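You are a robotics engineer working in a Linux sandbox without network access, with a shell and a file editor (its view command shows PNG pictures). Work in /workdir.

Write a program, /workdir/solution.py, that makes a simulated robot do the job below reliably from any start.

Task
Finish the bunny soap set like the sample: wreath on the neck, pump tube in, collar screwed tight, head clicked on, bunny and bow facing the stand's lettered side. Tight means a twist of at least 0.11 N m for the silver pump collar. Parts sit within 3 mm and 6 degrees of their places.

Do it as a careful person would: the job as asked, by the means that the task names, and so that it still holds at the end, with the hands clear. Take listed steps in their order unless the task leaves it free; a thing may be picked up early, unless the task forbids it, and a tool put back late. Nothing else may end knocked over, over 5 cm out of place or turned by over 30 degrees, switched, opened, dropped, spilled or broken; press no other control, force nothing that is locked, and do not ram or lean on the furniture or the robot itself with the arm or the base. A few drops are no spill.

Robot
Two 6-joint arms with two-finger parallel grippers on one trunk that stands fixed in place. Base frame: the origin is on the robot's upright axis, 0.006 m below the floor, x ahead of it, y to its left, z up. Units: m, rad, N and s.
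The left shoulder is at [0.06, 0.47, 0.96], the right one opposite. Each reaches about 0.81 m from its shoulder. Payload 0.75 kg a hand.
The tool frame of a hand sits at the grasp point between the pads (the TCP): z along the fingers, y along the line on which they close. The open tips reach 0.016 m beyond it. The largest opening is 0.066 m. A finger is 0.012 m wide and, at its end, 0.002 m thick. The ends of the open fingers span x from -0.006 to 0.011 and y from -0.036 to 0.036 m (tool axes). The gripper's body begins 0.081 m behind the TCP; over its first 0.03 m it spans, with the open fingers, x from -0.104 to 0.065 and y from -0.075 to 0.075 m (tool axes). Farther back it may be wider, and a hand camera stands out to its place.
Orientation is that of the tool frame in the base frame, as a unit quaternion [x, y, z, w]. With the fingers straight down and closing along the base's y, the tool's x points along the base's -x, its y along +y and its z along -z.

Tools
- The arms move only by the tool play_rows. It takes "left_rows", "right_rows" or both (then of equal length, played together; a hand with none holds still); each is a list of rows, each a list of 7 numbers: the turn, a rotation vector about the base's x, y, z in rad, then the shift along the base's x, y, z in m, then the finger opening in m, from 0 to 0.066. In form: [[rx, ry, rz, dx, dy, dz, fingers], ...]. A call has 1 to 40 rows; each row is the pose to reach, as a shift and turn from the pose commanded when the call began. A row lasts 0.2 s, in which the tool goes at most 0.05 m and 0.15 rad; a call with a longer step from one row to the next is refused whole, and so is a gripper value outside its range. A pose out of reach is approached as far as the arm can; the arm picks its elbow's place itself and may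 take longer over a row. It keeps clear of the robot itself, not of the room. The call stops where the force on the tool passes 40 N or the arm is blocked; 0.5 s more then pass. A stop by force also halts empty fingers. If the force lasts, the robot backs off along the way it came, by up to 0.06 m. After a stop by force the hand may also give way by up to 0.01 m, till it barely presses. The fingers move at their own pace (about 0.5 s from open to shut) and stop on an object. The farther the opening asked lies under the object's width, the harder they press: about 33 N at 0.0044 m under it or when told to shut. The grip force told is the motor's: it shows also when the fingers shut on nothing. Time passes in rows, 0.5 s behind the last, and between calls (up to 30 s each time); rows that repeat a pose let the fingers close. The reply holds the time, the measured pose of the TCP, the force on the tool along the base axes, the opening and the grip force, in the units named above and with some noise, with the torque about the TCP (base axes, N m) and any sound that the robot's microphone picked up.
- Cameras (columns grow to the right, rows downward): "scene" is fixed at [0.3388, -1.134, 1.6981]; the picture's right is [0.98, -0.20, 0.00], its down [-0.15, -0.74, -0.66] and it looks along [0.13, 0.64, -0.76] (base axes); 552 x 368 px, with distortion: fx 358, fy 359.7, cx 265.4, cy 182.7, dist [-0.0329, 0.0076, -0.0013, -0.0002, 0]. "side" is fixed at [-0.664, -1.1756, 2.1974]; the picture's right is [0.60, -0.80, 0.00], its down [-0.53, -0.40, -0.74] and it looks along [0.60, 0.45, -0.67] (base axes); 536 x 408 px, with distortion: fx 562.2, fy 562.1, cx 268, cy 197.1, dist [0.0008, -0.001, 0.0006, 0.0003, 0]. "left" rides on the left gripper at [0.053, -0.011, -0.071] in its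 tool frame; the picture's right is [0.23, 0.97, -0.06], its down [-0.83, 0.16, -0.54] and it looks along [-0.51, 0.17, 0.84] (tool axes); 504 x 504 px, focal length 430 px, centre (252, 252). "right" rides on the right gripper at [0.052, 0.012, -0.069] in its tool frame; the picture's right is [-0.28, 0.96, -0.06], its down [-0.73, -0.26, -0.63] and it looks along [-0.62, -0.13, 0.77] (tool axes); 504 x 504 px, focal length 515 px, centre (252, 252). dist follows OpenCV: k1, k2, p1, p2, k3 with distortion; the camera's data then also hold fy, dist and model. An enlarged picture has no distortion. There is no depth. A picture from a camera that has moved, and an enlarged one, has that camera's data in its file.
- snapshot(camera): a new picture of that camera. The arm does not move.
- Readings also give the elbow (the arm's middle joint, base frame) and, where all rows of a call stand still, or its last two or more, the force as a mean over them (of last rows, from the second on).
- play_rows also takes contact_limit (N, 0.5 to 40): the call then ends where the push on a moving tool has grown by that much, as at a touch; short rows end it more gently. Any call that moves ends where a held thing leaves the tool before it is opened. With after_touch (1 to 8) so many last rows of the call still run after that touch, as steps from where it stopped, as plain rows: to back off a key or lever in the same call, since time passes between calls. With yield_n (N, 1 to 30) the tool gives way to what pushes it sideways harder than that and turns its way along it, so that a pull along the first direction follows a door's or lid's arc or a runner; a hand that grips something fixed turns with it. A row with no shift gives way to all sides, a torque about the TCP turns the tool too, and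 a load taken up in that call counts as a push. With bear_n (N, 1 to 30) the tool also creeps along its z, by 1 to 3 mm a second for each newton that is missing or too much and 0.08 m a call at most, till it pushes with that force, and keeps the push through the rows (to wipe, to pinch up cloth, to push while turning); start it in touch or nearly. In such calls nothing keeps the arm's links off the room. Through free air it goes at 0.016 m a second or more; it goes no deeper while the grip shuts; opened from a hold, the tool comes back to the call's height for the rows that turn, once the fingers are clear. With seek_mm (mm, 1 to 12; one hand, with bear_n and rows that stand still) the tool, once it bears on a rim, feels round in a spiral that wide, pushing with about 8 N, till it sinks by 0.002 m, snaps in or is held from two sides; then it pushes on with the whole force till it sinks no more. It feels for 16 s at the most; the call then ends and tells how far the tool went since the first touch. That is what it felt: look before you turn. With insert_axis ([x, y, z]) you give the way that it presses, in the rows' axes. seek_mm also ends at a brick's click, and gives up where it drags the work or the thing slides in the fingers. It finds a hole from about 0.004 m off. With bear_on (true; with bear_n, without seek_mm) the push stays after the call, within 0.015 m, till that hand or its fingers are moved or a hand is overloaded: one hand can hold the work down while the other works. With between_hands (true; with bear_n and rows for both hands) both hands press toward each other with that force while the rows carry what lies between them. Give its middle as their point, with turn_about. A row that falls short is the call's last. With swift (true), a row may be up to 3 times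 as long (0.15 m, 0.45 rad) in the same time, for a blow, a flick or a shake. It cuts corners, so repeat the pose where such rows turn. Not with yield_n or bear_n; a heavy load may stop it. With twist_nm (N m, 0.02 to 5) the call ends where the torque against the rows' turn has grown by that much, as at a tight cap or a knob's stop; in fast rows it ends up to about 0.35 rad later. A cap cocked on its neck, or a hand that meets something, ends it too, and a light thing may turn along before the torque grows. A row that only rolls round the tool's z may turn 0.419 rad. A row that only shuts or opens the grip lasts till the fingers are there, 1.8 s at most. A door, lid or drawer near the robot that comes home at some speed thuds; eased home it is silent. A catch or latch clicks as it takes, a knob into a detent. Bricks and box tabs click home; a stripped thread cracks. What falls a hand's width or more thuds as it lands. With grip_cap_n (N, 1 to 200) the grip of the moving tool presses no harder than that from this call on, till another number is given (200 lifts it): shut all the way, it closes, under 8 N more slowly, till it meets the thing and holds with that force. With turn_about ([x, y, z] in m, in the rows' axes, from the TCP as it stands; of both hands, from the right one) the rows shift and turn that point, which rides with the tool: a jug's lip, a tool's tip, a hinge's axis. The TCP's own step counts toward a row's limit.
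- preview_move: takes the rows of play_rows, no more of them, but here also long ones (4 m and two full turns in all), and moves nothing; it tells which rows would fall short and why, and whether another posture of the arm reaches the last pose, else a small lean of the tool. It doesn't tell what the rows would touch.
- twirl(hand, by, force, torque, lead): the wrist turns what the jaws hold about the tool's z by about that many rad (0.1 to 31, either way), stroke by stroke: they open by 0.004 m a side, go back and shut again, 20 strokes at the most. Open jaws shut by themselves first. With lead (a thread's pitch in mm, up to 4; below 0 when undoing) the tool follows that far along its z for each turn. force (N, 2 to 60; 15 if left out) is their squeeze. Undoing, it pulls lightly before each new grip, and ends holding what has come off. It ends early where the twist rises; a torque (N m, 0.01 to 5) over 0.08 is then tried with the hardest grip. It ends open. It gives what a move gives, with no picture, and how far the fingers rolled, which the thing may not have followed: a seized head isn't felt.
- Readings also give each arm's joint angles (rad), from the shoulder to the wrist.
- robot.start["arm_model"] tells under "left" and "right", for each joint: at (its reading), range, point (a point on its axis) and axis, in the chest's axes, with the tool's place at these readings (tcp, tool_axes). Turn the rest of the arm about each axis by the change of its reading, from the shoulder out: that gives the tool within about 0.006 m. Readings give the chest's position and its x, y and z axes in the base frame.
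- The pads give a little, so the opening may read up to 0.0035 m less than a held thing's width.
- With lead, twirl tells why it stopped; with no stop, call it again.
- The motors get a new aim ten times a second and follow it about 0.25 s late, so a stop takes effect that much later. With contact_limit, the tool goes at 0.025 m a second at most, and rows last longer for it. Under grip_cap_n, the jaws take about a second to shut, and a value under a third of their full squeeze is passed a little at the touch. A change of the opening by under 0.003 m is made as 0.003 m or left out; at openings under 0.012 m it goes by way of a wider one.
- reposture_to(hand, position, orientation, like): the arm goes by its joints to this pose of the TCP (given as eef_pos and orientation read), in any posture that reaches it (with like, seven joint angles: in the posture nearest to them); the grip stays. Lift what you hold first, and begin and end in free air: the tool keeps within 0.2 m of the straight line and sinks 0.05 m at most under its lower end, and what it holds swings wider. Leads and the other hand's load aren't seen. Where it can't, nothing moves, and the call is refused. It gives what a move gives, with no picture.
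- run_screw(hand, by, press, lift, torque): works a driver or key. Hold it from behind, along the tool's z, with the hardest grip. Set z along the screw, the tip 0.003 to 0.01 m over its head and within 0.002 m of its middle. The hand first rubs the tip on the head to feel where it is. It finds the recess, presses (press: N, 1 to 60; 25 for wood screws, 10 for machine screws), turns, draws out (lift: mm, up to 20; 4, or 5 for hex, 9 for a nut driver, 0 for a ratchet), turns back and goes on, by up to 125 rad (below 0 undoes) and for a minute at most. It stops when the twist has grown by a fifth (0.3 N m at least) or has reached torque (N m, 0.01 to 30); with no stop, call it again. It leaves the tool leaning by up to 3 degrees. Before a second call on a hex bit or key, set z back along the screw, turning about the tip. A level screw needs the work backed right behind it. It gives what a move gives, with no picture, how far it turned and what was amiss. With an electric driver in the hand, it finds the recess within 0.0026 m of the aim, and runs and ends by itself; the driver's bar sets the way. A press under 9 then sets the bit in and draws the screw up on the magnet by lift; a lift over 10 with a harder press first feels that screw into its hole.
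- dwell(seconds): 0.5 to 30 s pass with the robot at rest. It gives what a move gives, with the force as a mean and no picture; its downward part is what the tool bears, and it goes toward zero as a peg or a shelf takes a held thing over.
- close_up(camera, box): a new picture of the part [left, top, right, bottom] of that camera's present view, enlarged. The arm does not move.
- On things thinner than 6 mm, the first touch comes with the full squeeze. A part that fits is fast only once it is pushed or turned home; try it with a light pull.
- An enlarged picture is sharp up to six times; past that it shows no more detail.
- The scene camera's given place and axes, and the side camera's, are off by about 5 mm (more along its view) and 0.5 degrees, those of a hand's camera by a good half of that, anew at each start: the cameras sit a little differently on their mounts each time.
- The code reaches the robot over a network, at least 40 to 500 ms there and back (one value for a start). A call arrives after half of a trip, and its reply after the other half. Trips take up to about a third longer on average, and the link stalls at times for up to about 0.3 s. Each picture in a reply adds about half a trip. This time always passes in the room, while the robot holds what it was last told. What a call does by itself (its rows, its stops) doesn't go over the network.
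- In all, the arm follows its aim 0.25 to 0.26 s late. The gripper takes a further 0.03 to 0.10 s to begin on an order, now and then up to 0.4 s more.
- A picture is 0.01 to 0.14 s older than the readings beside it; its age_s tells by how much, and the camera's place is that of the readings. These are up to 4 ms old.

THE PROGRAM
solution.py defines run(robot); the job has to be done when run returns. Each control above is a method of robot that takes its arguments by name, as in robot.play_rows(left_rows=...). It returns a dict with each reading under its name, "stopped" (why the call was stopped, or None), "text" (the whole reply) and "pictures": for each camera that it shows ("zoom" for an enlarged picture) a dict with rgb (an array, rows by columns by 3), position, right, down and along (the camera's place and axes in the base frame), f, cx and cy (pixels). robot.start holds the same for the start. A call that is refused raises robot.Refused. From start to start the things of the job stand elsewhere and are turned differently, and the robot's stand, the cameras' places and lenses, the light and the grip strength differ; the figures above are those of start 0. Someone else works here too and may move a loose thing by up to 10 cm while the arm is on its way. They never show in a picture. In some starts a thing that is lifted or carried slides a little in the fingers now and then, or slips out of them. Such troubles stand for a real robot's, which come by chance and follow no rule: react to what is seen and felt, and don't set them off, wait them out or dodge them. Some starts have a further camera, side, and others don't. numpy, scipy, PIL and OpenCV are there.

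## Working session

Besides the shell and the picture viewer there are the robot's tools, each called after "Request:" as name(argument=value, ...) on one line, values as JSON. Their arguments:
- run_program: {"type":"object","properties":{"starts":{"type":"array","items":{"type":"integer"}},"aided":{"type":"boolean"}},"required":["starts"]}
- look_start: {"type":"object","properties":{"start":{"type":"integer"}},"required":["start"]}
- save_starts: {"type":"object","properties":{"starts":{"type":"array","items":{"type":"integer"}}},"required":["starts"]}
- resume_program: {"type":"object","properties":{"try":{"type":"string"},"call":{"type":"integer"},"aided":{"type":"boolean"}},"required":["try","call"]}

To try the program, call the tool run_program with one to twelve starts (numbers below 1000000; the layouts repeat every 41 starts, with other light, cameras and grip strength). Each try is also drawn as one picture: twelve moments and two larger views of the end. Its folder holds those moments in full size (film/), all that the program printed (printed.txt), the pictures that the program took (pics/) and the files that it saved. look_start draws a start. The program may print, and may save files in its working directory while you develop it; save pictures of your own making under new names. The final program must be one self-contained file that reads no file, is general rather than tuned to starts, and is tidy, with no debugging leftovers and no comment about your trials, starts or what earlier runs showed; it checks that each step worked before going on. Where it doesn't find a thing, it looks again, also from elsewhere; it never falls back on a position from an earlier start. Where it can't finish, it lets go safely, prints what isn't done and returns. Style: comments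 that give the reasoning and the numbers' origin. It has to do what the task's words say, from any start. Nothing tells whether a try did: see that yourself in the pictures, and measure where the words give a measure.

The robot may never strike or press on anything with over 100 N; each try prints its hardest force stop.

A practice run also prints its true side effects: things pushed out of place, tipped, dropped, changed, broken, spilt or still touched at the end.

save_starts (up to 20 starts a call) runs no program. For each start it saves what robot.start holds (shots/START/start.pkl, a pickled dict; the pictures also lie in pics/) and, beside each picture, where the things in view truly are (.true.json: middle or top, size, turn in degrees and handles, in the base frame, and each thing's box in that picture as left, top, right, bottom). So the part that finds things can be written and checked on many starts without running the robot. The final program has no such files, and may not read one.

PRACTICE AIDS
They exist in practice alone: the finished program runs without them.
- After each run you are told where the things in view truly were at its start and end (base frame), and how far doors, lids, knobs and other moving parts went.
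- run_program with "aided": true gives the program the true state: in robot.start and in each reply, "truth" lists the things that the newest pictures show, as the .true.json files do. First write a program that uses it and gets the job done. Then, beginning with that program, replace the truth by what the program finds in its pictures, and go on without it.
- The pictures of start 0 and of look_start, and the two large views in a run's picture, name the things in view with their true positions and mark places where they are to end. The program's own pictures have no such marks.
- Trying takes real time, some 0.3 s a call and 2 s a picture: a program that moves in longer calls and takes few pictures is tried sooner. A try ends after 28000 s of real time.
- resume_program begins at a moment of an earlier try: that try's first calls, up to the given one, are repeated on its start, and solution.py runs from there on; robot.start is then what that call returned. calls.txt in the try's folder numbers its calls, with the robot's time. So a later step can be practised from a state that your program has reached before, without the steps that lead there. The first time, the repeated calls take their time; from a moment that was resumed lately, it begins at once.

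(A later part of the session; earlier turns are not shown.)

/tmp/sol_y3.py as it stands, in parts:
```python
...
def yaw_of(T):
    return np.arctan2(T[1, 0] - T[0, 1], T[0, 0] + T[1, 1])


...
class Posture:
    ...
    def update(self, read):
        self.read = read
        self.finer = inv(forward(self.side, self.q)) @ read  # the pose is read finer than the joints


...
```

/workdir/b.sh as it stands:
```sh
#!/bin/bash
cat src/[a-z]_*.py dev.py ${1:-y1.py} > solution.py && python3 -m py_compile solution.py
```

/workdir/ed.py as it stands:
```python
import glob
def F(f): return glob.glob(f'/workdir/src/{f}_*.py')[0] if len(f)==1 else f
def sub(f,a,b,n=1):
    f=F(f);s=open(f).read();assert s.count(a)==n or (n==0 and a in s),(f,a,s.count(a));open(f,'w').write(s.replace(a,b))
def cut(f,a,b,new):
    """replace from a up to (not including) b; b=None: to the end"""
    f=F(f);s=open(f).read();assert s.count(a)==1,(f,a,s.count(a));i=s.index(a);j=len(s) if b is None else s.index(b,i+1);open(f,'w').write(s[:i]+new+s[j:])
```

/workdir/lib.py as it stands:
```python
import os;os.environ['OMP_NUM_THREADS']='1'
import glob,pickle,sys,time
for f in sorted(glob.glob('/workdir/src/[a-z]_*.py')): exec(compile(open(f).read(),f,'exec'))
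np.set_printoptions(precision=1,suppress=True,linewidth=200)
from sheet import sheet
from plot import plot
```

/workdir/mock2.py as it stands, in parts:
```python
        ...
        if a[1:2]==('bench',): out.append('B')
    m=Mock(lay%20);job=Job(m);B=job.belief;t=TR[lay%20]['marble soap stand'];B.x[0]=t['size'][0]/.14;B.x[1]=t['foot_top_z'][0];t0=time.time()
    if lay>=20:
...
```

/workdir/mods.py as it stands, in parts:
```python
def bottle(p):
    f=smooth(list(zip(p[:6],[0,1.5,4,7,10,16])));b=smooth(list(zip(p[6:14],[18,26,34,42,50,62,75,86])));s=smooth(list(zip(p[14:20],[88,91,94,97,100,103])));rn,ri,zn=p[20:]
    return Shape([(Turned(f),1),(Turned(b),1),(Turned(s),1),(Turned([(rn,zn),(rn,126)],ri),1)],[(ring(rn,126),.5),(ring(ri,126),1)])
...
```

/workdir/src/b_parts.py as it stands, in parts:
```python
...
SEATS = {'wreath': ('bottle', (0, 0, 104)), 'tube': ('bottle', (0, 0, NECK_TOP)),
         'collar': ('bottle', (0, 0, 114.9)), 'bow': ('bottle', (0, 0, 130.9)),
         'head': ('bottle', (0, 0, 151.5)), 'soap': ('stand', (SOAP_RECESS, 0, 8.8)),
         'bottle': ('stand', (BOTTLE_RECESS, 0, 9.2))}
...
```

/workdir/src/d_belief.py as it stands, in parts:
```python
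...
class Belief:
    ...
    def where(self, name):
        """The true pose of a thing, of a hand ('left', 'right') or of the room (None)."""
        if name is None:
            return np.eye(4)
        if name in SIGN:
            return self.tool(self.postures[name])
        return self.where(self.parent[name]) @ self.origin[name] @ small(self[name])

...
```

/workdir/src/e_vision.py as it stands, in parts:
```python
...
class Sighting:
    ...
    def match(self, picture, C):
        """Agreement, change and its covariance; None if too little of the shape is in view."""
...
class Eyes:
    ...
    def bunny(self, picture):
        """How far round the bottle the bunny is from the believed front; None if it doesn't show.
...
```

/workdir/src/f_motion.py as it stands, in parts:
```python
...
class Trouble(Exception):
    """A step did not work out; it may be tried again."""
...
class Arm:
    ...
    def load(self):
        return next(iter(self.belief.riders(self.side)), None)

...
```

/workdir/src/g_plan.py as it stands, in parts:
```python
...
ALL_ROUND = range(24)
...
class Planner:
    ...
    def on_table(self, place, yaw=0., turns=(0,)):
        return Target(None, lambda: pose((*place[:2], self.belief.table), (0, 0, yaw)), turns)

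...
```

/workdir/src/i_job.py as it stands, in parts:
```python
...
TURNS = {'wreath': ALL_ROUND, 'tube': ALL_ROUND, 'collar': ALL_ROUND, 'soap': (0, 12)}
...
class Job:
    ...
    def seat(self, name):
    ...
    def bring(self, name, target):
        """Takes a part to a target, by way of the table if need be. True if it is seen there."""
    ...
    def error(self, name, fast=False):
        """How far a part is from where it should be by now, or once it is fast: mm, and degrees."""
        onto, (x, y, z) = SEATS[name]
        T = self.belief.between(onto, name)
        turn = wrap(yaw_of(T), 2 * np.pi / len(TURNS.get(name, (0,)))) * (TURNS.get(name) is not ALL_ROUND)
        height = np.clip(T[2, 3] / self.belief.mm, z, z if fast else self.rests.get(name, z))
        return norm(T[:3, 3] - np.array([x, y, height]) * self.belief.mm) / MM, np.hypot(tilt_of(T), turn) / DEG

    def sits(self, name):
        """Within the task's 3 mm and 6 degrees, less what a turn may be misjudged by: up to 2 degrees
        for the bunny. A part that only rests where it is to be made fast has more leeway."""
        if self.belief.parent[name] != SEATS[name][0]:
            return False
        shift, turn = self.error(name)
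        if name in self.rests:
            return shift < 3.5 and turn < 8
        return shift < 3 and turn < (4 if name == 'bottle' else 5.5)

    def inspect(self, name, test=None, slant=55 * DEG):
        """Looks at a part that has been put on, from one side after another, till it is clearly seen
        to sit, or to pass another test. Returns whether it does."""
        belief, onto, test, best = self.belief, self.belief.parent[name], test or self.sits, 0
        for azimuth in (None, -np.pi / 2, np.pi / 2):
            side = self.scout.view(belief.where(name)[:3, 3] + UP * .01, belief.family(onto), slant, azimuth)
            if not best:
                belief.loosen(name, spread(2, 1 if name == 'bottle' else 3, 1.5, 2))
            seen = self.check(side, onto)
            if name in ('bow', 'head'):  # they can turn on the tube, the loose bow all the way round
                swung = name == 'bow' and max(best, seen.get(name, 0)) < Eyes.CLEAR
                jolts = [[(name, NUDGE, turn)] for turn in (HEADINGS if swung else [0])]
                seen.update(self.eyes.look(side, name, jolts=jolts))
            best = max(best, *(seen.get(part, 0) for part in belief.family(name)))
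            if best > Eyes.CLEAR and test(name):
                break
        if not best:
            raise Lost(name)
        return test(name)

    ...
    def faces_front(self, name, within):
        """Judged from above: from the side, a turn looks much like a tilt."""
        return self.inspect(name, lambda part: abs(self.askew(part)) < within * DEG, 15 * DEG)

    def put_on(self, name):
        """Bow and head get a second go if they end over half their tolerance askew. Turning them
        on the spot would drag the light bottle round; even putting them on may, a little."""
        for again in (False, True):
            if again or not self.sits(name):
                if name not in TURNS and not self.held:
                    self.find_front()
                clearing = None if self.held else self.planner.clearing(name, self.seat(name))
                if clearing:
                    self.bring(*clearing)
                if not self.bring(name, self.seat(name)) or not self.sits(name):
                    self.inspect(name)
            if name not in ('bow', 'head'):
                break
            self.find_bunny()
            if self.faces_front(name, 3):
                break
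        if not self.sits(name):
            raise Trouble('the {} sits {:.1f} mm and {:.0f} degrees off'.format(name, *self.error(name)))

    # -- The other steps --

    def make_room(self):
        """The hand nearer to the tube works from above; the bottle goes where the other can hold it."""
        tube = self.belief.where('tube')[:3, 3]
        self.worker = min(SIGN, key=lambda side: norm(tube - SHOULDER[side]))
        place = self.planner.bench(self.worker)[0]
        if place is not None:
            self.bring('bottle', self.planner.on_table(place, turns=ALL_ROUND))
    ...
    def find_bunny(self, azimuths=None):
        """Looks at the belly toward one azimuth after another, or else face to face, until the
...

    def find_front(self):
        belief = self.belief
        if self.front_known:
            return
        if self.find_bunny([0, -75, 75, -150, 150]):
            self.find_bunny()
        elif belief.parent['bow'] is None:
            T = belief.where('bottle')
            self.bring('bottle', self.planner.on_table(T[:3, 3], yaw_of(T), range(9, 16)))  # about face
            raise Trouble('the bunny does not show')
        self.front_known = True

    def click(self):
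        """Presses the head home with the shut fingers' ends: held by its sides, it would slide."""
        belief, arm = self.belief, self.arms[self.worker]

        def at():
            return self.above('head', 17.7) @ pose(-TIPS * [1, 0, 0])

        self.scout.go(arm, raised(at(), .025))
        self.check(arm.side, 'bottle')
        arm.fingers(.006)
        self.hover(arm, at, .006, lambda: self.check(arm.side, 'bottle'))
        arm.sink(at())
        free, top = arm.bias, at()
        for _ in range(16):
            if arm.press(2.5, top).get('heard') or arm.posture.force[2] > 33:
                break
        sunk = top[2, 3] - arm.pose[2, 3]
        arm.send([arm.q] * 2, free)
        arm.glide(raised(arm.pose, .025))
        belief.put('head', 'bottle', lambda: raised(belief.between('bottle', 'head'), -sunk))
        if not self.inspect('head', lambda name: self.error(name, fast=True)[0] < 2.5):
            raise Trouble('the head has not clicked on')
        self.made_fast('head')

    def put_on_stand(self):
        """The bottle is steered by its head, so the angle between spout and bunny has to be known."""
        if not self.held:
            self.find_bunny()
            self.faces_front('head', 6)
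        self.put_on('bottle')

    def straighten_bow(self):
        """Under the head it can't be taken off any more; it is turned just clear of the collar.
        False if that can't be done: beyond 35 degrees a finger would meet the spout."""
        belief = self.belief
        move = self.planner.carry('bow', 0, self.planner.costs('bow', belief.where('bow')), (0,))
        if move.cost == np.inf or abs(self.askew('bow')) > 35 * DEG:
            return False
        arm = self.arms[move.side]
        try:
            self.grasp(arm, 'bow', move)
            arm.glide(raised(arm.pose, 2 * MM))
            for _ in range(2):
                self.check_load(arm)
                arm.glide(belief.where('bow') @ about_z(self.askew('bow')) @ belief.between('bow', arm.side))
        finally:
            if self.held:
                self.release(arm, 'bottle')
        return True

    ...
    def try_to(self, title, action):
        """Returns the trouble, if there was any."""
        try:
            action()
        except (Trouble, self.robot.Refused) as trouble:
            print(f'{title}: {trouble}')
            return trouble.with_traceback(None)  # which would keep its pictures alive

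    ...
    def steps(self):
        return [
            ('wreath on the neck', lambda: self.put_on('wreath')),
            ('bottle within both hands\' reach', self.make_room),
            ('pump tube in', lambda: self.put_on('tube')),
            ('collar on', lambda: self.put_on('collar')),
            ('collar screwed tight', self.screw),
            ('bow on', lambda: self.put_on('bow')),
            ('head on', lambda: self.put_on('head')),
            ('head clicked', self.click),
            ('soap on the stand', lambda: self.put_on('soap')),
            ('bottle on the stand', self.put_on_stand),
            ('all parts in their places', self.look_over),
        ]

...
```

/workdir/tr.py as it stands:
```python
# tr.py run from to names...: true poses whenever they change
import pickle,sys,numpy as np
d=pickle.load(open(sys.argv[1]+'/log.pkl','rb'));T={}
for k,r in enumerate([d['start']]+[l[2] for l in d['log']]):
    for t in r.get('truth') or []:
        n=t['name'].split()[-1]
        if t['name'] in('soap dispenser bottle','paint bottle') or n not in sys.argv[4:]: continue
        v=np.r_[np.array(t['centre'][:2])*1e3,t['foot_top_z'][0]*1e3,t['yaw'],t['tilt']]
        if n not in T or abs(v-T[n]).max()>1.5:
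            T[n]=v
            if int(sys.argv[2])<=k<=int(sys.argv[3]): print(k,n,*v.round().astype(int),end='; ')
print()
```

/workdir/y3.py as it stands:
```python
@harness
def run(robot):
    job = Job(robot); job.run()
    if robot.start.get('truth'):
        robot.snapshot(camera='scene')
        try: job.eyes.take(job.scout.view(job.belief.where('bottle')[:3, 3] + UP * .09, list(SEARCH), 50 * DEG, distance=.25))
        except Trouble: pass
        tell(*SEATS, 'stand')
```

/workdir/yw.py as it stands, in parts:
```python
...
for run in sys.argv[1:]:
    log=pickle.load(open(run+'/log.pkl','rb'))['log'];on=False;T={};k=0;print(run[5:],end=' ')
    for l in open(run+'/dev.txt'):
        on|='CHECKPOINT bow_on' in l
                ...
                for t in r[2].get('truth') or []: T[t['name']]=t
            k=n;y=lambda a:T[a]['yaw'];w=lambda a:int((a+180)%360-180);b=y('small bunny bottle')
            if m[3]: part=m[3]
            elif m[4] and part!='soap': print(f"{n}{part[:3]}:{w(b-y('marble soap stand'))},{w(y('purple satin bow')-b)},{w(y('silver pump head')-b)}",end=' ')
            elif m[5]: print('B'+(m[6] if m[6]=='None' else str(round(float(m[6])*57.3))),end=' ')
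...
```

```bash
cd /workdir && cat > hz.py <<'EOF'
# hz.py runs: head height over bottle foot (nominal), yaw rel. bottle, whenever it changes once near the bottle; with events
import pickle,sys,numpy as np,re
w=lambda a:int((a+180)%360-180)
for run in sys.argv[1:]:
    d=pickle.load(open(run+'/log.pkl','rb'));T={};ev={};last=None;print(run[5:],end=' ')
    for l in open(run+'/dev.txt'):
        m=re.match(r'(\d+) (?:> (grasp|release|recover)|(CHECKPOINT head_cl)|.*(heard))',l)
        if m: ev[int(m[1])]=(m[2] or m[3] or m[4])[:3]
    for k,r in enumerate([d['start']]+[l[2] for l in d['log']]):
        now={t['name']:t for t in r.get('truth') or []};T.update(now)
        if last and k in ev: print(ev[k],end=' ')
        if 'silver pump head' in now and 'small bunny bottle' in now:
            h,b=now['silver pump head'],now['small bunny bottle'];s=T['marble soap stand']['size'][0]/.1403
            z=(h['foot_top_z'][0]-b['foot_top_z'][0])*1e3/s
            v=(round(z),w(h['yaw']-b['yaw']),round((b['foot_top_z'][0]-T['marble soap stand']['foot_top_z'][0])*1e3))
            if 140<z<185 and np.hypot(*np.subtract(h['centre'],b['centre'])[:2])<.03 and (not last or abs(np.subtract(v,last)).max()>1): print(f'{k}:z{v[0]},y{v[1]}'+(f',up{v[2]}' if v[2] else ''),end=' ');last=v
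    print()
EOF
python3 hz.py runs/035_start1{25,28,29,31,33} runs/032_start91 runs/033_start9[24] runs/034*
```

```text
035_start125 440:z178,y7 441:z168,y7 444:z166,y7 450:z162,y7 451:z160,y7 rel gra 496:z159,y7,up35 498:z158,y7,up38 508:z159,y7,up18 509:z160,y7,up10 515:z160,y7,up8 520:z159,y7,up3 521:z159,y8 rel CHE 566:z157,y7 hea 567:z153,y7 gra rel gra 640:z152,y7,up35 642:z153,y7,up68 643:z153,y8,up64 644:z153,y7,up48 651:z152,y7,up28 652:z152,y7,up24 663:z152,y7,up21 664:z153,y8,up14 rel 665:z152,y7,up10 rec rec rec rec rec rec 
035_start128 542:z176,y4 543:z169,y5 546:z167,y5 552:z164,y5 553:z158,y5 558:z156,y5 rel gra 597:z156,y5,up37 599:z161,y6,up35 603:z160,y5,up22 604:z161,y5,up18 613:z160,y5,up12 rel 614:z160,y5,up5 615:z157,y5 CHE 644:z160,y5,up-1 646:z158,y5 649:z156,y5 hea 653:z151,y5 gra 674:z151,y5,up34 676:z152,y5,up40 677:z152,y5,up42 678:z151,y4,up32 680:z152,y5,up14 681:z151,y5,up8 683:z151,y5,up3 rel 685:z151,y5 gra 704:z152,y5,up29 706:z152,y5,up37 707:z152,y5,up43 708:z151,y5,up39 710:z152,y5,up17 711:z151,y4,up7 rel 713:z152,y4 gra rel gra 784:z152,y5,up35 786:z152,y5,up69 787:z152,y5,up62 788:z151,y5,up39 796:z152,y4,up29 797:z152,y5,up26 808:z153,y5,up23 809:z152,y4,up16 rel 810:z152,y5,up9 gra rel rec gra 959:z153,y5,up33 961:z153,y5,up68 962:z151,y5,up77 963:z152,y5,up45 970:z152,y5,up29 971:z151,y4,up23 976:z153,y5,up20 979:z153,y5,up18 982:z152,y5,up9 rel rec 
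035_start129 504:z175,y8 505:z162,y7 516:z159,y7 524:z157,y7 rel gra 571:z157,y8,up34 573:z158,y8,up37 574:z159,y7,up35 rec 582:z159,y8,up127 583:z159,y7,up197 623:z158,y7,up199 rec rec rec rec hea hea rec 
035_start131 534:z173,y6 535:z169,y6 539:z164,y6 544:z161,y6 545:z157,y7 rel 548:z155,y7 gra 583:z157,y7,up-1 585:z155,y7,up31 587:z156,y7,up37 588:z159,y7,up38 589:z159,y7,up36 rec 597:z158,y7,up130 601:z159,y7,up207 602:z158,y7,up209 rec rec rec 832:z160,y7,up208 rec hea rel rec 
035_start133 471:z177,y9 472:z168,y9 475:z166,y8 481:z162,y7 482:z155,y7 483:z153,y7 rel gra 525:z153,y7,up35 527:z152,y7,up38 528:z160,y7,up37 532:z159,y7,up22 538:z159,y7,up16 rel 539:z159,y7,up12 540:z157,y7 CHE 576:z154,y7 hea 579:z152,y7 gra rel gra 659:z153,y7,up35 661:z152,y7,up47 662:z153,y8,up43 663:z153,y7,up40 671:z153,y7,up29 672:z153,y7,up18 677:z153,y7,up16 681:z152,y7,up13 682:z153,y8,up15 683:z154,y7,up13 685:z155,y7,up11 686:z155,y7,up29 687:z155,y6,up25 688:z154,y7,up20 699:z154,y7,up18 700:z153,y7,up10 701:z154,y6,up8 703:z152,y6,up9 706:z154,y6,up8 rel 721:z152,y6,up9 rec 
032_start91 412:z176,y-8 413:z168,y-8 416:z166,y-8 418:z162,y-9 419:z159,y-8 rel CHE 453:z157,y-9 hea 457:z152,y-9 gra rel gra 510:z153,y-9,up25 512:z152,y-9,up51 513:z152,y-9,up55 514:z152,y-9,up48 520:z152,y-8,up27 521:z152,y-9,up20 526:z152,y-9,up17 529:z152,y-9,up12 rel 530:z152,y-9,up9 rec 
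033_start92 341:z176,y3 342:z169,y3 345:z166,y3 349:z162,y3 350:z155,y6 351:z153,y6 rel CHE 365:z158,y6 371:z156,y6 372:z153,y5 hea gra rel gra 435:z151,y6,up37 437:z152,y6,up46 438:z152,y5,up42 447:z152,y5,up24 448:z152,y5,up17 453:z153,y5,up15 459:z153,y6,up12 461:z152,y6,up8 rel rec 
033_start94 393:z174,y-4 394:z168,y-4 398:z166,y-4 403:z162,y-4 404:z159,y-4 405:z157,y-4 rel CHE 427:z155,y-4 hea 428:z152,y-4 gra rel gra 485:z151,y-4,up32 487:z152,y-4,up71 rel 518:z151,y-4,up9 gra rel gra rel gra rel rec 
034_start100 410:z171,y7 411:z169,y7 415:z163,y7 416:z160,y7 419:z157,y7 rel gra rel CHE hea 471:z152,y7 gra rel gra rel gra 552:z152,y7,up31 554:z152,y8,up53 555:z152,y8,up35 562:z152,y8,up23 563:z152,y7,up26 568:z153,y8,up18 569:z153,y7,up13 570:z153,y7,up11 579:z153,y8,up18 585:z152,y8,up20 586:z152,y8,up18 589:z152,y8,up15 591:z152,y8,up11 rel 593:z151,y8,up9 gra rel gra rel rec rec rec rec rec rec 
034_start101 455:z173,y7 456:z167,y7 463:z165,y7 465:z161,y7 466:z158,y7 rel gra rel CHE hea 513:z152,y7 gra rel gra 569:z152,y7,up33 571:z153,y7,up49 572:z152,y7,up42 579:z153,y8,up22 580:z152,y7,up20 586:z152,y7,up22 587:z152,y8,up20 591:z153,y7,up17 592:z153,y7,up14 593:z153,y7,up9 rel rec gra 684:z151,y8,up34 686:z151,y8,up48 687:z153,y7,up57 688:z151,y7,up48 695:z152,y7,up29 696:z151,y7,up21 701:z150,y8,up11 rel 703:z152,y7,up9 rec rec rec rec rec 
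034_start124 413:z177,y7 414:z170,y7 418:z167,y8 423:z163,y8 424:z160,y7 425:z158,y7 rel gra rel CHE 478:z156,y7 hea 480:z152,y7 gra rel gra 532:z152,y6,up31 534:z152,y6,up47 536:z152,y7,up49 537:z153,y6,up38 544:z152,y6,up26 545:z152,y6,up21 550:z153,y7,up18 551:z152,y7,up20 557:z152,y7,up13 558:z152,y7,up9 rel gra 601:z153,y6,up37 603:z153,y6,up47 612:z152,y7,up34 613:z152,y7,up19 618:z152,y6,up15 619:z153,y7,up13 rel 624:z153,y7,up8 rec rec rec rec rec rec 
034_start41 457:z168,y4 464:z162,y6 469:z159,y6 rel gra 493:z159,y4 rel 496:z157,y4 gra 516:z159,y4 518:z157,y4 rel CHE 542:z155,y4 hea 543:z152,y4 gra rel gra 600:z152,y4,up31 602:z151,y4,up48 603:z152,y4,up43 605:z152,y4,up36 613:z153,y4,up32 614:z152,y4,up22 620:z152,y4,up20 621:z152,y4,up15 rel 622:z152,y4,up9 gra rel rec 
034_start95 409:z177,y8 410:z172,y8 414:z170,y7 415:z166,y7 416:z159,y7 rel gra 446:z158,y4 rel CHE hea 472:z154,y3 474:z151,y3 gra rel gra 529:z153,y4,up29 530:z151,y4,up30 531:z151,y4,up38 532:z152,y3,up34 533:z152,y4,up42 535:z151,y4,up17 536:z153,y3,up6 537:z151,y3,up6 rel 538:z153,y4 539:z151,y4 gra 562:z153,y4 563:z151,y4 564:z151,y3,up30 565:z153,y3,up30 566:z151,y3,up47 567:z151,y3,up45 568:z151,y3,up47 576:z153,y4,up28 577:z153,y4,up24 582:z151,y3,up22 583:z153,y3,up22 584:z153,y3,up19 585:z153,y3,up14 rel 586:z151,y3,up9 rec 
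034_start96 460:z175,y11 461:z168,y11 466:z166,y12 470:z163,y12 471:z161,y11 rel gra 497:z160,y5 rel rec gra 531:z175,y12 532:z169,y12 537:z167,y11 541:z162,y10 543:z181,y10 544:z170,y11 549:z168,y10 553:z164,y11 554:z162,y10 556:z182,y10 557:z171,y10 560:z169,y11 566:z164,y11 567:z161,y11 rel gra rel CHE 614:z159,y10 617:z157,y11 hea 622:z152,y10 gra rel gra 684:z152,y10,up35 686:z152,y10,up39 690:z151,y10,up15 691:z151,y10,up7 693:z152,y10,up5 694:z152,y10,up1 rel gra 718:z152,y10,up29 720:z152,y11,up49 721:z153,y11,up45 722:z152,y10,up50 730:z152,y10,up28 731:z152,y10,up24 732:z153,y10,up22 737:z152,y11,up25 741:z153,y10,up22 742:z152,y11,up18 rel 743:z152,y11,up10 gra 780:z152,y10,up51 783:z152,y10,up49 790:z152,y10,up22 796:z152,y10,up14 798:z152,y10,up11 rel gra 832:z153,y11,up9 rel rec 
034_start97 364:z175,y7 365:z169,y7 368:z167,y8 370:z161,y8 372:z181,y8 373:z170,y8 379:z168,y9 382:z163,y9 383:z159,y9 rel gra 411:z157,y9 rel CHE hea 439:z153,y8,up-1 gra rel gra 497:z153,y8,up33 499:z153,y9,up46 508:z152,y9,up28 509:z153,y8,up19 515:z153,y9,up16 520:z153,y9,up11 rel 521:z152,y9,up9 gra 561:z152,y9,up42 563:z153,y9,up46 564:z153,y8,up50 565:z152,y8,up48 571:z152,y9,up28 572:z152,y9,up19 579:z153,y9,up17 582:z153,y9,up15 583:z153,y9,up12 rel 584:z153,y9,up8 gra rec gra rel gra rec gra rec gra rel rec 
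034_start98 458:z174,y6 459:z169,y6 462:z161,y5 463:z159,y5 rel 465:z157,y6 gra rel CHE 525:z153,y5 hea 526:z151,y5 gra rel gra 581:z151,y5,up35 583:z151,y5,up47 584:z151,y5,up44 593:z152,y5,up28 594:z152,y5,up20 605:z151,y5,up15 rel 606:z151,y5,up9 gra 645:z152,y5,up40 647:z152,y5,up47 656:z151,y5,up28 657:z151,y5,up19 662:z151,y5,up12 663:z152,y5,up8 rel rec 
```

```bash
cd /workdir && python3 tr.py runs/035_start126 300 560 bow; grep -n -v "fit \|step \|^[0-9]* \. " runs/035_start126/dev.txt | awk '/CHECKPOINT bow_on/,0' | cut -c1-150 | grep -v "view\|trim" | head -40
```

```text
308 bow 322 36 802 114 1; 310 bow 313 21 1076 114 1; 311 bow 251 -55 1071 -20 1; 312 bow 286 49 1070 25 0; 313 bow 365 -202 759 -105 170; 349 bow 363 -201 759 -105 170; 352 bow 364 -198 805 -105 171; 354 bow 293 96 906 -153 173; 355 bow 306 93 921 -158 178; 358 bow 305 93 914 -150 179; 363 bow 306 94 908 -150 180; 365 bow 307 94 905 -150 180; 366 bow 307 93 902 -151 180; 367 bow 305 94 897 -150 180; 370 bow 306 92 892 -150 179; 372 bow 308 93 892 -151 179; 376 bow 306 96 888 -150 179; 377 bow 305 95 885 -150 179; 378 bow 307 94 884 -150 180; 386 bow 307 96 885 -150 179; 387 bow 307 94 884 -150 180; 390 bow 307 96 884 -150 180; 391 bow 307 94 881 -149 170; 392 bow 306 94 883 -149 177; 425 bow 307 93 923 -150 177; 427 bow 307 93 945 -150 177; 428 bow 307 95 947 -139 179; 429 bow 308 94 927 -139 180; 432 bow 307 93 916 -139 179; 435 bow 306 94 908 -139 179; 436 bow 307 94 903 -139 180; 437 bow 306 93 896 -139 180; 441 bow 307 95 894 -139 180; 446 bow 308 93 889 -139 180; 447 bow 307 94 884 -139 179; 449 bow 308 92 881 -138 171; 451 bow 307 94 881 -138 170; 506 bow 307 94 884 -138 179; 508 bow 308 93 884 -138 177; 509 bow 307 94 881 -138 170; 523 bow 307 94 884 -138 180; 525 bow 307 95 883 -138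 176; 537 bow 307 94 884 -138 178; 538 bow 308 93 883 -138 169; 540 bow 307 95 882 -138 175; 
502:263 CHECKPOINT bow_on
507:268 ! r [ 178.  -164.7  985.6] F 1 0 -4 T 0.01 o 65.9 0 {'hand': 'right', 'position': [0.179658460655952, -0.16222029632265475, 0.996502298754836]
519:272 < bunny (<<run_path>.Picture object at 0x7f03aa379e50>) = None
534:279 < bunny (<<run_path>.Picture object at 0x7f03aa378350>) = None
548:285 < bunny (<<run_path>.Picture object at 0x7f03aa379e50>) = -0.7115
560:289 < bunny (<<run_path>.Picture object at 0x7f03aa0e8550>) = -0.0004156
561:289 < choose (bow bottle None) = (right/h180/p-24/t0/c17.3 bottle)
562:289 > grasp (right bow right/h180/p-24/t0/c17.3)
585:305 < sink ([325.5  31.8 779.5]) = -0.0002905
591:309 > place (right bow bottle 0)
595:313 ! r [297.   90.7 951.6] F -2 -5 -2 T 0.07 o 0.0 26  {'stopped': 'stopped in row 5 (right hand): the held thing left the tool; the commanded po
596:313 > recover (stopped in row 5 (right hand): the held thing left the tool; the commanded pose is now the measured one)
614:324 seek bow False [303.4  95.  762.3] 26
622:333 seek bow False [303.5  94.8 762.1] 26
628:339 seek bow True [ 361.4 -200.2  762.4] 81
629:339 < choose (bow bottle None) = (right/h0/p24/t0/c13.2 bottle)
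630:339 > grasp (right bow right/h0/p24/t0/c13.2)
646:349 < sink ([ 363.7 -201.2  782.7]) = 8.856e-07
652:353 > place (right bow bottle 0)
687:366 < sink ([305.8  93.2 924.5]) = -0.001331
725:385 < sink ([305.9  93.2 904.1]) = 0.0006552
735:390 < sink ([305.9  93.2 901.3]) = 0.002919
736:390 > release (right bottle)
749:393 < error (bow) = (2.779 4.556)
765:399 < bunny (<<run_path>.Picture object at 0x7f03a9ffce50>) = 0.01672
766:399 > inspect (bow  0.2618)
784:405 < error (bow) = (4.215 3.197)
785:405 < error (bow) = (4.215 3.197)
786:405 > recover (the bow sits 4.2 mm and 3 degrees off)
790:408 < error (bow) = (4.215 3.197)
791:408 < choose (bow bottle) = (left/h270/p12/t0/c15.7 bottle)
792:408 < choose (bow bottle) = (left/h270/p12/t0/c15.7 bottle)
793:408 < choose (bow bottle) = (left/h270/p12/t0/c15.7 bottle)
794:408 < choose (bow bottle None) = (left/h270/p12/t0/c15.7 bottle)
795:408 > grasp (left bow left/h270/p12/t0/c15.7)
816:422 < sink ([304.5  99.5 906.4]) = -0.001718
822:426 > place (left bow bottle 0)
852:436 < sink ([304.  100.5 928.7]) = -0.0006112
877:448 < sink ([304.2 100.5 908.4]) = 0.0002397
883:451 < sink ([304.2 100.5 905.6]) = 0.0001672
```

```bash
cd /workdir && cat > e1.py <<'EOF'
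from ed import *
cut('i', "    def sits(self, name):", "    def inspect(", '''    def sits(self, name):
        """Within the task's 3 mm and 6 degrees, less what a turn may be misjudged by: up to 2 degrees
        for the bunny. What has caught on thread or stem stays: lifting it would lift the bottle."""
        if self.belief.parent[name] != SEATS[name][0]:
            return False
        shift, turn = self.error(name)
        return shift < 5 if name in self.rests else shift < 3 and turn < (4 if name == 'bottle' else 5.5)

''')
cut('i', "    def put_on(self, name):", "    # -- The other steps --", '''    def put_on(self, name):
        if self.sits(name):
            return
        if not self.held:
            if name not in TURNS:
                self.find_front()
            clearing = self.planner.clearing(name, self.seat(name))
            if clearing:
                self.bring(*clearing)
        if not (self.bring(name, self.seat(name)) and self.sits(name) or self.inspect(name)):
            raise Trouble('the {} sits {:.1f} mm and {:.0f} degrees off'.format(name, *self.error(name)))

''')
cut('i', "    def find_front(self):", "    def click(self):", '''    def find_front(self):
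        """Measured anew each time, since the light bottle may turn as a part goes on."""
        belief = self.belief
        if not (self.front_known or self.find_bunny([0, -75, 75, -150, 150]) or belief.parent['bow']):
            T = belief.where('bottle')
            self.bring('bottle', self.planner.on_table(T[:3, 3], yaw_of(T), range(9, 16)))  # about face
            raise Trouble('the bunny does not show')
        self.find_bunny()
        self.front_known = True
        if belief.parent['head']:  # the hand that carries the bottle sees little but the spout
            self.faces_front('head', 6)

''')
cut('i', "    def put_on_stand(self):", "    def straighten_bow(", '')
sub('i', "self.put_on_stand),", "lambda: self.put_on('bottle')),")
sub('i', """            if self.held:
                self.try_to(f'{name} set down', lambda: self.bring(name, self.planner.on_table(place, turns=ALL_ROUND)))
""", """            target = self.planner.on_table(place, turns=ALL_ROUND)
            if not isinstance(self.try_to(f'{name} set down', lambda: self.bring(name, target)), NoWay):
                break
""")
EOF
python3 e1.py && ./b.sh y3.py && export OMP_NUM_THREADS=1 && (python3 mock2.py 1 & python3 mock2.py 5; wait)
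```

```text
1 249 22s wreath:l0c2.1 B tube:l0c4.9 collar:r12c0.3->T collar:l0c3.5 B bow:l0c9.4 head:l-24c1.9 soap:l24c4.7 bottle:l24c0.6
5 257 36s wreath:l-12c2.9 B tube:l-12c4.5 collar:l0c3.0 B bow:l0c8.9 head:r0c0.1->T head:l0c0.5 bottle:l48c2.8->T soap:l-24c7.2 bottle:r36c1.7
```

Request:
run_program(starts=[130,132,134,135,136,137,138,141], aided=true)

```text
start 130: the program ran to its end; ended at 1019 s after 649 calls; force stops 0; side effects: none; picture: runs/036_start130/film.png
truly, at the start (base frame, m): marble soap stand middle [0.514, 0.055, 0.777], turned -95.0 degrees; small bunny bottle middle [0.477, 0.178, 0.832], turned -68.0 degrees; paper rose wreath middle [0.361, 0.125, 0.774], turned -169.0 degrees; white pump tube middle [0.383, 0.324, 0.851], turned 117.0 degrees; purple satin bow middle [0.392, -0.025, 0.775], turned 170.0 degrees; oval guest soap middle [0.407, -0.228, 0.779], turned 31.0 degrees; silver pump collar middle [0.418, -0.077, 0.777], turned -3.0 degrees; silver pump head middle [0.414, 0.085, 0.778], turned -172.0 degrees; tall pump holder middle [0.383, 0.324, 0.829], turned -100.0 degrees; sample soap set middle [0.535, -0.175, 0.87], turned -87.0 degrees; sealed sequin box middle [0.559, 0.362, 0.785], turned -87.0 degrees; black plastic tray middle [0.559, 0.362, 0.775], turned -87.0 degrees
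truly, at the end (base frame, m): marble soap stand middle [0.515, 0.055, 0.777], turned -94.0 degrees; small bunny bottle middle [0.367, 0.16, 0.832], turned -98.0 degrees; paper rose wreath middle [0.367, 0.161, 0.879], turned 122.0 degrees; white pump tube middle [0.367, 0.16, 0.857], turned -49.0 degrees; purple satin bow middle [0.364, 0.161, 0.908], turned -99.0 degrees; oval guest soap middle [0.51, 0.016, 0.795], turned -66.0 degrees; silver pump collar middle [0.367, 0.16, 0.893], turned -42.0 degrees; silver pump head middle [0.364, 0.146, 0.931], turned -100.0 degrees; tall pump holder middle [0.383, 0.324, 0.829], turned -100.0 degrees; sealed sequin box middle [0.559, 0.362, 0.785], turned -87.0 degrees; black plastic tray middle [0.559, 0.362, 0.775], turned -87.0 degrees; glitter jar lid middle [0.512, 0.537, 0.891], turned -143.0 degrees; sample soap set middle [0.535, -0.175, 0.87], turned -87.0 degrees; glitter jar middle [0.512, 0.537, 0.832], turned -143.0 degrees; scalloped paper plate middle [0.684, 0.181, 0.815], turned -63.0 degrees; paint bottle middle [0.671, 0.486, 0.957], turned -26.0 degrees
head on: the head is not to be seen where it should be
soap on the stand: stopped in row 2 (left hand): the held thing left the tool; the commanded pose is now the measured one
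soap on the stand: the soap is not to be seen where it should be
soap on the stand: the fingers missed the soap
soap on the stand: the fingers missed the soap
soap on the stand: the fingers missed the soap
Not done: soap on the stand, bottle on the stand, all parts in their places

start 132: the program ran to its end; ended at 904 s after 630 calls; force stops 0; side effects: none; picture: runs/036_start132/film.png
truly, at the start (base frame, m): marble soap stand middle [0.518, -0.073, 0.763], turned -105.0 degrees; small bunny bottle middle [0.494, 0.066, 0.819], turned -162.0 degrees; paper rose wreath middle [0.425, 0.107, 0.761], turned -90.0 degrees; white pump tube middle [0.407, 0.207, 0.838], turned -37.0 degrees; purple satin bow middle [0.338, -0.302, 0.762], turned -143.0 degrees; oval guest soap middle [0.406, 0.018, 0.765], turned 51.0 degrees; silver pump collar middle [0.384, -0.105, 0.763], turned 55.0 degrees; silver pump head middle [0.346, -0.206, 0.764], turned -29.0 degrees; sample soap set middle [0.465, -0.296, 0.857], turned -85.0 degrees; tall pump holder middle [0.407, 0.207, 0.816], turned -113.0 degrees; flat paintbrush middle [0.665, -0.279, 0.759], turned 7.0 degrees
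truly, at the end (base frame, m): marble soap stand middle [0.518, -0.073, 0.763], turned -105.0 degrees; small bunny bottle middle [0.525, -0.041, 0.828], turned -106.0 degrees; paper rose wreath middle [0.526, -0.04, 0.875], turned -63.0 degrees; white pump tube middle [0.525, -0.041, 0.853], turned 38.0 degrees; purple satin bow middle [0.522, -0.04, 0.904], turned -106.0 degrees; oval guest soap middle [0.509, -0.105, 0.774], turned 76.0 degrees; silver pump collar middle [0.525, -0.041, 0.889], turned -144.0 degrees; silver pump head middle [0.521, -0.055, 0.927], turned -108.0 degrees; sample soap set middle [0.465, -0.296, 0.857], turned -85.0 degrees; tall pump holder middle [0.407, 0.207, 0.816], turned -113.0 degrees; glitter jar lid middle [0.566, 0.466, 0.865], turned -120.0 degrees; glitter jar middle [0.566, 0.466, 0.812], turned -120.0 degrees; flat paintbrush middle [0.665, -0.279, 0.759], turned 7.0 degrees; scalloped paper plate middle [0.689, 0.061, 0.803], turned -73.0 degrees; wrapped napkin pack middle [0.718, 0.068, 0.802], turned -72.0 degrees; paint bottle middle [0.697, 0.363, 0.944], turned -23.0 degrees
The soap set is finished.

start 134: the program ran to its end; ended at 1625 s after 1041 calls; force stops 0; side effects: none; picture: runs/036_start134/film.png
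truly, at the start (base frame, m): marble soap stand middle [0.456, -0.111, 0.775], turned 7.0 degrees; small bunny bottle middle [0.446, 0.202, 0.827], turned 81.0 degrees; paper rose wreath middle [0.421, 0.12, 0.773], turned -97.0 degrees; white pump tube middle [0.536, 0.114, 0.844], turned -21.0 degrees; purple satin bow middle [0.508, -0.011, 0.774], turned 3.0 degrees; oval guest soap middle [0.409, -0.235, 0.777], turned 100.0 degrees; silver pump collar middle [0.414, 0.046, 0.775], turned -107.0 degrees; silver pump head middle [0.466, 0.064, 0.776], turned 173.0 degrees; sample soap set middle [0.49, -0.258, 0.862], turned -99.0 degrees; tall pump holder middle [0.563, 0.116, 0.824], turned -105.0 degrees; flat paintbrush middle [0.685, -0.32, 0.771], turned 20.0 degrees
truly, at the end (base frame, m): marble soap stand middle [0.456, -0.111, 0.775], turned 7.0 degrees; small bunny bottle middle [0.425, -0.115, 0.835], turned 6.0 degrees; paper rose wreath middle [0.425, -0.116, 0.879], turned 64.0 degrees; white pump tube middle [0.425, -0.115, 0.858], turned -85.0 degrees; purple satin bow middle [0.425, -0.118, 0.905], turned 10.0 degrees; oval guest soap middle [0.486, -0.107, 0.785], turned -174.0 degrees; silver pump collar middle [0.425, -0.115, 0.892], turned -149.0 degrees; silver pump head middle [0.438, -0.111, 0.927], turned 15.0 degrees; sample soap set middle [0.49, -0.258, 0.862], turned -99.0 degrees; glitter jar lid middle [0.599, 0.385, 0.889], turned -96.0 degrees; glitter jar middle [0.599, 0.385, 0.83], turned -96.0 degrees; paint bottle cap middle [0.718, 0.369, 1.001], turned -23.0 degrees; paint bottle middle [0.718, 0.369, 0.956], turned -23.0 degrees; tall pump holder middle [0.563, 0.115, 0.824], turned -105.0 degrees; paint bottle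 cap middle [0.718, 0.369, 0.866], turned -32.0 degrees; flat paintbrush middle [0.685, -0.32, 0.771], turned 20.0 degrees
head on: the head is not to be seen where it should be
all parts in their places: out of place: head
all parts in their places: out of place: head
all parts in their places: out of place: head
all parts in their places: out of place: head
all parts in their places: out of place: head
Not done: all parts in their places

start 135: the program ran to its end; ended at 642 s after 409 calls; force stops 0; side effects: set wreath on the floor; set bottle broken; picture: runs/036_start135/film.png
truly, at the start (base frame, m): marble soap stand middle [0.488, 0.07, 0.772], turned -111.0 degrees; small bunny bottle middle [0.411, 0.329, 0.823], turned -57.0 degrees; paper rose wreath middle [0.358, 0.097, 0.769], turned 180.0 degrees; white pump tube middle [0.44, 0.221, 0.841], turned -71.0 degrees; purple satin bow middle [0.316, -0.148, 0.77], turned -162.0 degrees; oval guest soap middle [0.39, 0.003, 0.773], turned -36.0 degrees; silver pump collar middle [0.338, 0.181, 0.772], turned -63.0 degrees; silver pump head middle [0.327, 0.013, 0.772], turned 58.0 degrees; tall pump holder middle [0.44, 0.221, 0.82], turned -87.0 degrees; sample soap set middle [0.413, -0.145, 0.858], turned -104.0 degrees; glitter jar lid middle [0.464, 0.555, 0.886], turned -78.0 degrees; scalloped paper plate middle [0.643, 0.203, 0.812], turned -68.0 degrees; wrapped napkin pack middle [0.67, 0.212, 0.81], turned -67.0 degrees; sealed sequin box middle [0.589, 0.416, 0.78], turned -53.0 degrees; glitter jar middle [0.464, 0.555, 0.827], turned -78.0 degrees; black plastic tray middle [0.589, 0.416, 0.77], turned -53.0 degrees
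truly, at the end (base frame, m): marble soap stand middle [0.488, 0.07, 0.772], turned -111.0 degrees; small bunny bottle middle [8.144, -3.518, -59.938], turned -9.0 degrees; paper rose wreath middle [0.277, 0.288, 0.01], turned -83.0 degrees; white pump tube middle [0.44, 0.221, 0.841], turned -71.0 degrees; purple satin bow middle [0.316, -0.148, 0.77], turned -162.0 degrees; oval guest soap middle [0.39, 0.003, 0.773], turned -36.0 degrees; silver pump collar middle [0.338, 0.181, 0.772], turned -63.0 degrees; silver pump head middle [0.327, 0.013, 0.772], turned 58.0 degrees; glitter jar lid middle [0.464, 0.555, 0.886], turned -78.0 degrees; glitter jar middle [0.464, 0.555, 0.827], turned -78.0 degrees; tall pump holder middle [0.44, 0.221, 0.82], turned -87.0 degrees; sample soap set middle [0.413, -0.145, 0.858], turned -104.0 degrees; sealed sequin box middle [0.589, 0.416, 0.78], turned -53.0 degrees; black plastic tray middle [0.589, 0.416, 0.77], turned -53.0 degrees; paint bottle middle [0.67, 0.53, 0.953], turned -31.0 degrees; paint bottle cap middle [0.67, 0.53, 0.998], turned -31.0 degrees
wreath on the neck: the wreath is not to be seen where it should be
bottle within both hands' reach: the bottle has slipped
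bottle within both hands' reach: stopped in row 4 (left hand): the held thing left the tool; the commanded pose is now the measured one
bottle within both hands' reach: not found: bottle
bottle within both hands' reach: not found: bottle
bottle within both hands' reach: not found: bottle
Not done: bottle within both hands' reach, pump tube in, collar on, collar screwed tight, bow on, head on, head clicked, soap on the stand, bottle on the stand, all parts in their places

start 136: the program ran to its end; ended at 961 s after 581 calls; force stops 0; side effects: none; picture: runs/036_start136/film.png
truly, at the start (base frame, m): marble soap stand middle [0.42, -0.046, 0.765], turned -151.0 degrees; small bunny bottle middle [0.393, 0.101, 0.819], turned 38.0 degrees; paper rose wreath middle [0.292, 0.118, 0.763], turned -147.0 degrees; white pump tube middle [0.341, 0.226, 0.837], turned 179.0 degrees; purple satin bow middle [0.282, 0.043, 0.764], turned -13.0 degrees; oval guest soap middle [0.274, -0.263, 0.767], turned -90.0 degrees; silver pump collar middle [0.228, 0.069, 0.765], turned 33.0 degrees; silver pump head middle [0.287, -0.102, 0.766], turned -59.0 degrees; tall pump holder middle [0.341, 0.226, 0.816], turned -97.0 degrees; sealed sequin box middle [0.453, 0.281, 0.772], turned -70.0 degrees; glitter jar lid middle [0.384, 0.448, 0.878], turned -129.0 degrees; black plastic tray middle [0.453, 0.281, 0.763], turned -70.0 degrees; paint bottle cap middle [0.53, 0.446, 0.991], turned -22.0 degrees; scalloped paper plate middle [0.545, 0.122, 0.806], turned -68.0 degrees; sample soap set middle [0.357, -0.211, 0.856], turned -92.0 degrees; paint bottle middle [0.53, 0.446, 0.946], turned -22.0 degrees
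truly, at the end (base frame, m): marble soap stand middle [0.42, -0.046, 0.765], turned -151.0 degrees; small bunny bottle middle [0.448, -0.029, 0.828], turned -151.0 degrees; paper rose wreath middle [0.448, -0.028, 0.874], turned 70.0 degrees; white pump tube middle [0.448, -0.029, 0.852], turned -132.0 degrees; purple satin bow middle [0.447, -0.026, 0.901], turned -151.0 degrees; oval guest soap middle [0.391, -0.062, 0.776], turned -151.0 degrees; silver pump collar middle [0.448, -0.029, 0.887], turned -159.0 degrees; silver pump head middle [0.435, -0.035, 0.924], turned -152.0 degrees; sample soap set middle [0.357, -0.211, 0.856], turned -92.0 degrees; glitter jar lid middle [0.384, 0.448, 0.878], turned -129.0 degrees; paint bottle cap middle [0.53, 0.446, 0.991], turned -22.0 degrees; paint bottle middle [0.53, 0.446, 0.946], turned -22.0 degrees; glitter jar middle [0.384, 0.448, 0.82], turned -129.0 degrees; tall pump holder middle [0.34, 0.227, 0.816], turned -98.0 degrees; paint bottle cap middle [0.584, 0.44, 0.991], turned 15.0 degrees; flat paintbrush middle [0.534, -0.144, 0.761], turned -2.0 degrees
truly, parts that move: white craft case lid turns from 0 (shut) to 105 (open) degrees: -0 at the start, -0 to -0 on the way, -0 at the end
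The soap set is finished.

start 137: the program ran to its end; ended at 960 s after 620 calls; force stops 0; side effects: none; picture: runs/036_start137/film.png
truly, at the start (base frame, m): marble soap stand middle [0.418, -0.055, 0.761], turned -157.0 degrees; small bunny bottle middle [0.355, 0.23, 0.82], turned -104.0 degrees; paper rose wreath middle [0.359, 0.148, 0.758], turned -80.0 degrees; white pump tube middle [0.456, 0.119, 0.84], turned -165.0 degrees; purple satin bow middle [0.349, 0.06, 0.759], turned 28.0 degrees; oval guest soap middle [0.296, 0.015, 0.763], turned 66.0 degrees; silver pump collar middle [0.299, -0.127, 0.761], turned 4.0 degrees; silver pump head middle [0.279, -0.19, 0.762], turned 19.0 degrees; sample soap set middle [0.386, -0.223, 0.861], turned -98.0 degrees; tall pump holder middle [0.456, 0.119, 0.817], turned -94.0 degrees; sealed sequin box middle [0.501, 0.286, 0.768], turned -117.0 degrees; black plastic tray middle [0.501, 0.286, 0.758], turned -117.0 degrees; glitter jar lid middle [0.481, 0.451, 0.864], turned -133.0 degrees; scalloped paper plate middle [0.62, 0.106, 0.801], turned -71.0 degrees; flat paintbrush middle [0.629, -0.232, 0.756], turned -11.0 degrees; wrapped napkin pack middle [0.647, 0.113, 0.798], turned -70.0 degrees
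truly, at the end (base frame, m): marble soap stand middle [0.418, -0.055, 0.761], turned -157.0 degrees; small bunny bottle middle [0.452, -0.042, 0.83], turned -156.0 degrees; paper rose wreath middle [0.453, -0.042, 0.88], turned 96.0 degrees; white pump tube middle [0.452, -0.042, 0.856], turned -144.0 degrees; purple satin bow middle [0.451, -0.039, 0.91], turned -155.0 degrees; oval guest soap middle [0.385, -0.069, 0.773], turned -157.0 degrees; silver pump collar middle [0.452, -0.042, 0.895], turned 80.0 degrees; silver pump head middle [0.437, -0.048, 0.935], turned -157.0 degrees; sample soap set middle [0.386, -0.223, 0.861], turned -98.0 degrees; glitter jar lid middle [0.481, 0.451, 0.864], turned -133.0 degrees; tall pump holder middle [0.456, 0.119, 0.817], turned -94.0 degrees; glitter jar middle [0.481, 0.451, 0.81], turned -133.0 degrees; paint bottle cap middle [0.631, 0.43, 0.986], turned -38.0 degrees; paint bottle middle [0.631, 0.43, 0.941], turned -38.0 degrees; sealed sequin box middle [0.501, 0.286, 0.768], turned -117.0 degrees; black plastic tray middle [0.501, 0.286, 0.758], turned -117.0 degrees
The soap set is finished.

start 138: the program ran to its end; ended at 754 s after 515 calls; force stops 0; side effects: none; picture: runs/036_start138/film.png
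truly, at the start (base frame, m): marble soap stand middle [0.374, 0.069, 0.76], turned -54.0 degrees; small bunny bottle middle [0.418, 0.227, 0.814], turned -62.0 degrees; paper rose wreath middle [0.34, 0.199, 0.758], turned -76.0 degrees; white pump tube middle [0.327, 0.329, 0.832], turned -52.0 degrees; purple satin bow middle [0.266, 0.014, 0.759], turned 146.0 degrees; oval guest soap middle [0.347, -0.22, 0.762], turned 35.0 degrees; silver pump collar middle [0.314, -0.055, 0.76], turned -60.0 degrees; silver pump head middle [0.293, -0.108, 0.761], turned -51.0 degrees; tall pump holder middle [0.327, 0.329, 0.811], turned -71.0 degrees; sample soap set middle [0.423, -0.148, 0.85], turned -86.0 degrees; paint bottle cap middle [0.514, 0.514, 0.986], turned -11.0 degrees; paint bottle middle [0.514, 0.514, 0.942], turned -11.0 degrees; paint bottle cap middle [0.568, 0.518, 0.986], turned 26.0 degrees; sealed sequin box middle [0.493, 0.414, 0.768], turned -108.0 degrees; scalloped paper plate middle [0.571, 0.217, 0.802], turned -61.0 degrees; paint bottle middle [0.568, 0.518, 0.942], turned 26.0 degrees
truly, at the end (base frame, m): marble soap stand middle [0.374, 0.069, 0.76], turned -54.0 degrees; small bunny bottle middle [0.356, 0.095, 0.823], turned -54.0 degrees; paper rose wreath middle [0.355, 0.095, 0.868], turned -28.0 degrees; white pump tube middle [0.356, 0.096, 0.847], turned 29.0 degrees; purple satin bow middle [0.353, 0.095, 0.895], turned -56.0 degrees; oval guest soap middle [0.392, 0.042, 0.771], turned 126.0 degrees; silver pump collar middle [0.356, 0.095, 0.881], turned 35.0 degrees; silver pump head middle [0.364, 0.084, 0.918], turned -55.0 degrees; tall pump holder middle [0.327, 0.329, 0.811], turned -71.0 degrees; scalloped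 paper plate middle [0.571, 0.217, 0.802], turned -61.0 degrees; sample soap set middle [0.423, -0.148, 0.85], turned -86.0 degrees; wrapped napkin pack middle [0.596, 0.229, 0.8], turned -60.0 degrees; sealed sequin box middle [0.493, 0.414, 0.768], turned -108.0 degrees; black plastic tray middle [0.493, 0.414, 0.758], turned -108.0 degrees; paint bottle middle [0.514, 0.514, 0.942], turned -11.0 degrees; paint bottle cap middle [0.514, 0.514, 0.986], turned -11.0 degrees
The soap set is finished.

start 141: the program ran to its end; ended at 1104 s after 620 calls; force stops 0; side effects: none; picture: runs/036_start141/film.png
truly, at the start (base frame, m): marble soap stand middle [0.49, -0.028, 0.768], turned 68.0 degrees; small bunny bottle middle [0.487, 0.15, 0.82], turned 108.0 degrees; paper rose wreath middle [0.371, 0.174, 0.765], turned 76.0 degrees; white pump tube middle [0.43, 0.327, 0.838], turned 84.0 degrees; purple satin bow middle [0.377, -0.092, 0.766], turned 71.0 degrees; oval guest soap middle [0.334, -0.263, 0.77], turned 34.0 degrees; silver pump collar middle [0.349, -0.168, 0.768], turned -147.0 degrees; silver pump head middle [0.365, -0.02, 0.769], turned -112.0 degrees; sample soap set middle [0.453, -0.2, 0.856], turned -102.0 degrees; tall pump holder middle [0.43, 0.327, 0.817], turned -72.0 degrees; scalloped paper plate middle [0.671, 0.128, 0.809], turned -71.0 degrees; sealed sequin box middle [0.582, 0.306, 0.776], turned -119.0 degrees; black plastic tray middle [0.582, 0.306, 0.766], turned -119.0 degrees; wrapped napkin pack middle [0.702, 0.137, 0.809], turned -70.0 degrees; glitter jar lid middle [0.522, 0.491, 0.883], turned -103.0 degrees; flat paintbrush middle [0.678, -0.194, 0.764], turned -16.0 degrees
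truly, at the end (base frame, m): marble soap stand middle [0.49, -0.028, 0.768], turned 68.0 degrees; small bunny bottle middle [0.478, -0.057, 0.829], turned 68.0 degrees; paper rose wreath middle [0.478, -0.057, 0.873], turned 150.0 degrees; white pump tube middle [0.478, -0.057, 0.852], turned 161.0 degrees; purple satin bow middle [0.48, -0.058, 0.9], turned 68.0 degrees; oval guest soap middle [0.502, 0.0, 0.778], turned -114.0 degrees; silver pump collar middle [0.478, -0.057, 0.886], turned 36.0 degrees; silver pump head middle [0.484, -0.044, 0.922], turned 66.0 degrees; sample soap set middle [0.453, -0.2, 0.856], turned -102.0 degrees; tall pump holder middle [0.429, 0.327, 0.817], turned -72.0 degrees; scalloped paper plate middle [0.671, 0.128, 0.809], turned -71.0 degrees; wrapped napkin pack middle [0.702, 0.137, 0.809], turned -70.0 degrees; sealed sequin box middle [0.582, 0.306, 0.776], turned -119.0 degrees; black plastic tray middle [0.582, 0.306, 0.766], turned -119.0 degrees; gel pen cap middle [0.734, 0.082, 0.765], turned 88.0 degrees; marble paperweight middle [0.733, 0.168, 0.784], turned -95.0 degrees
The soap set is finished.
```

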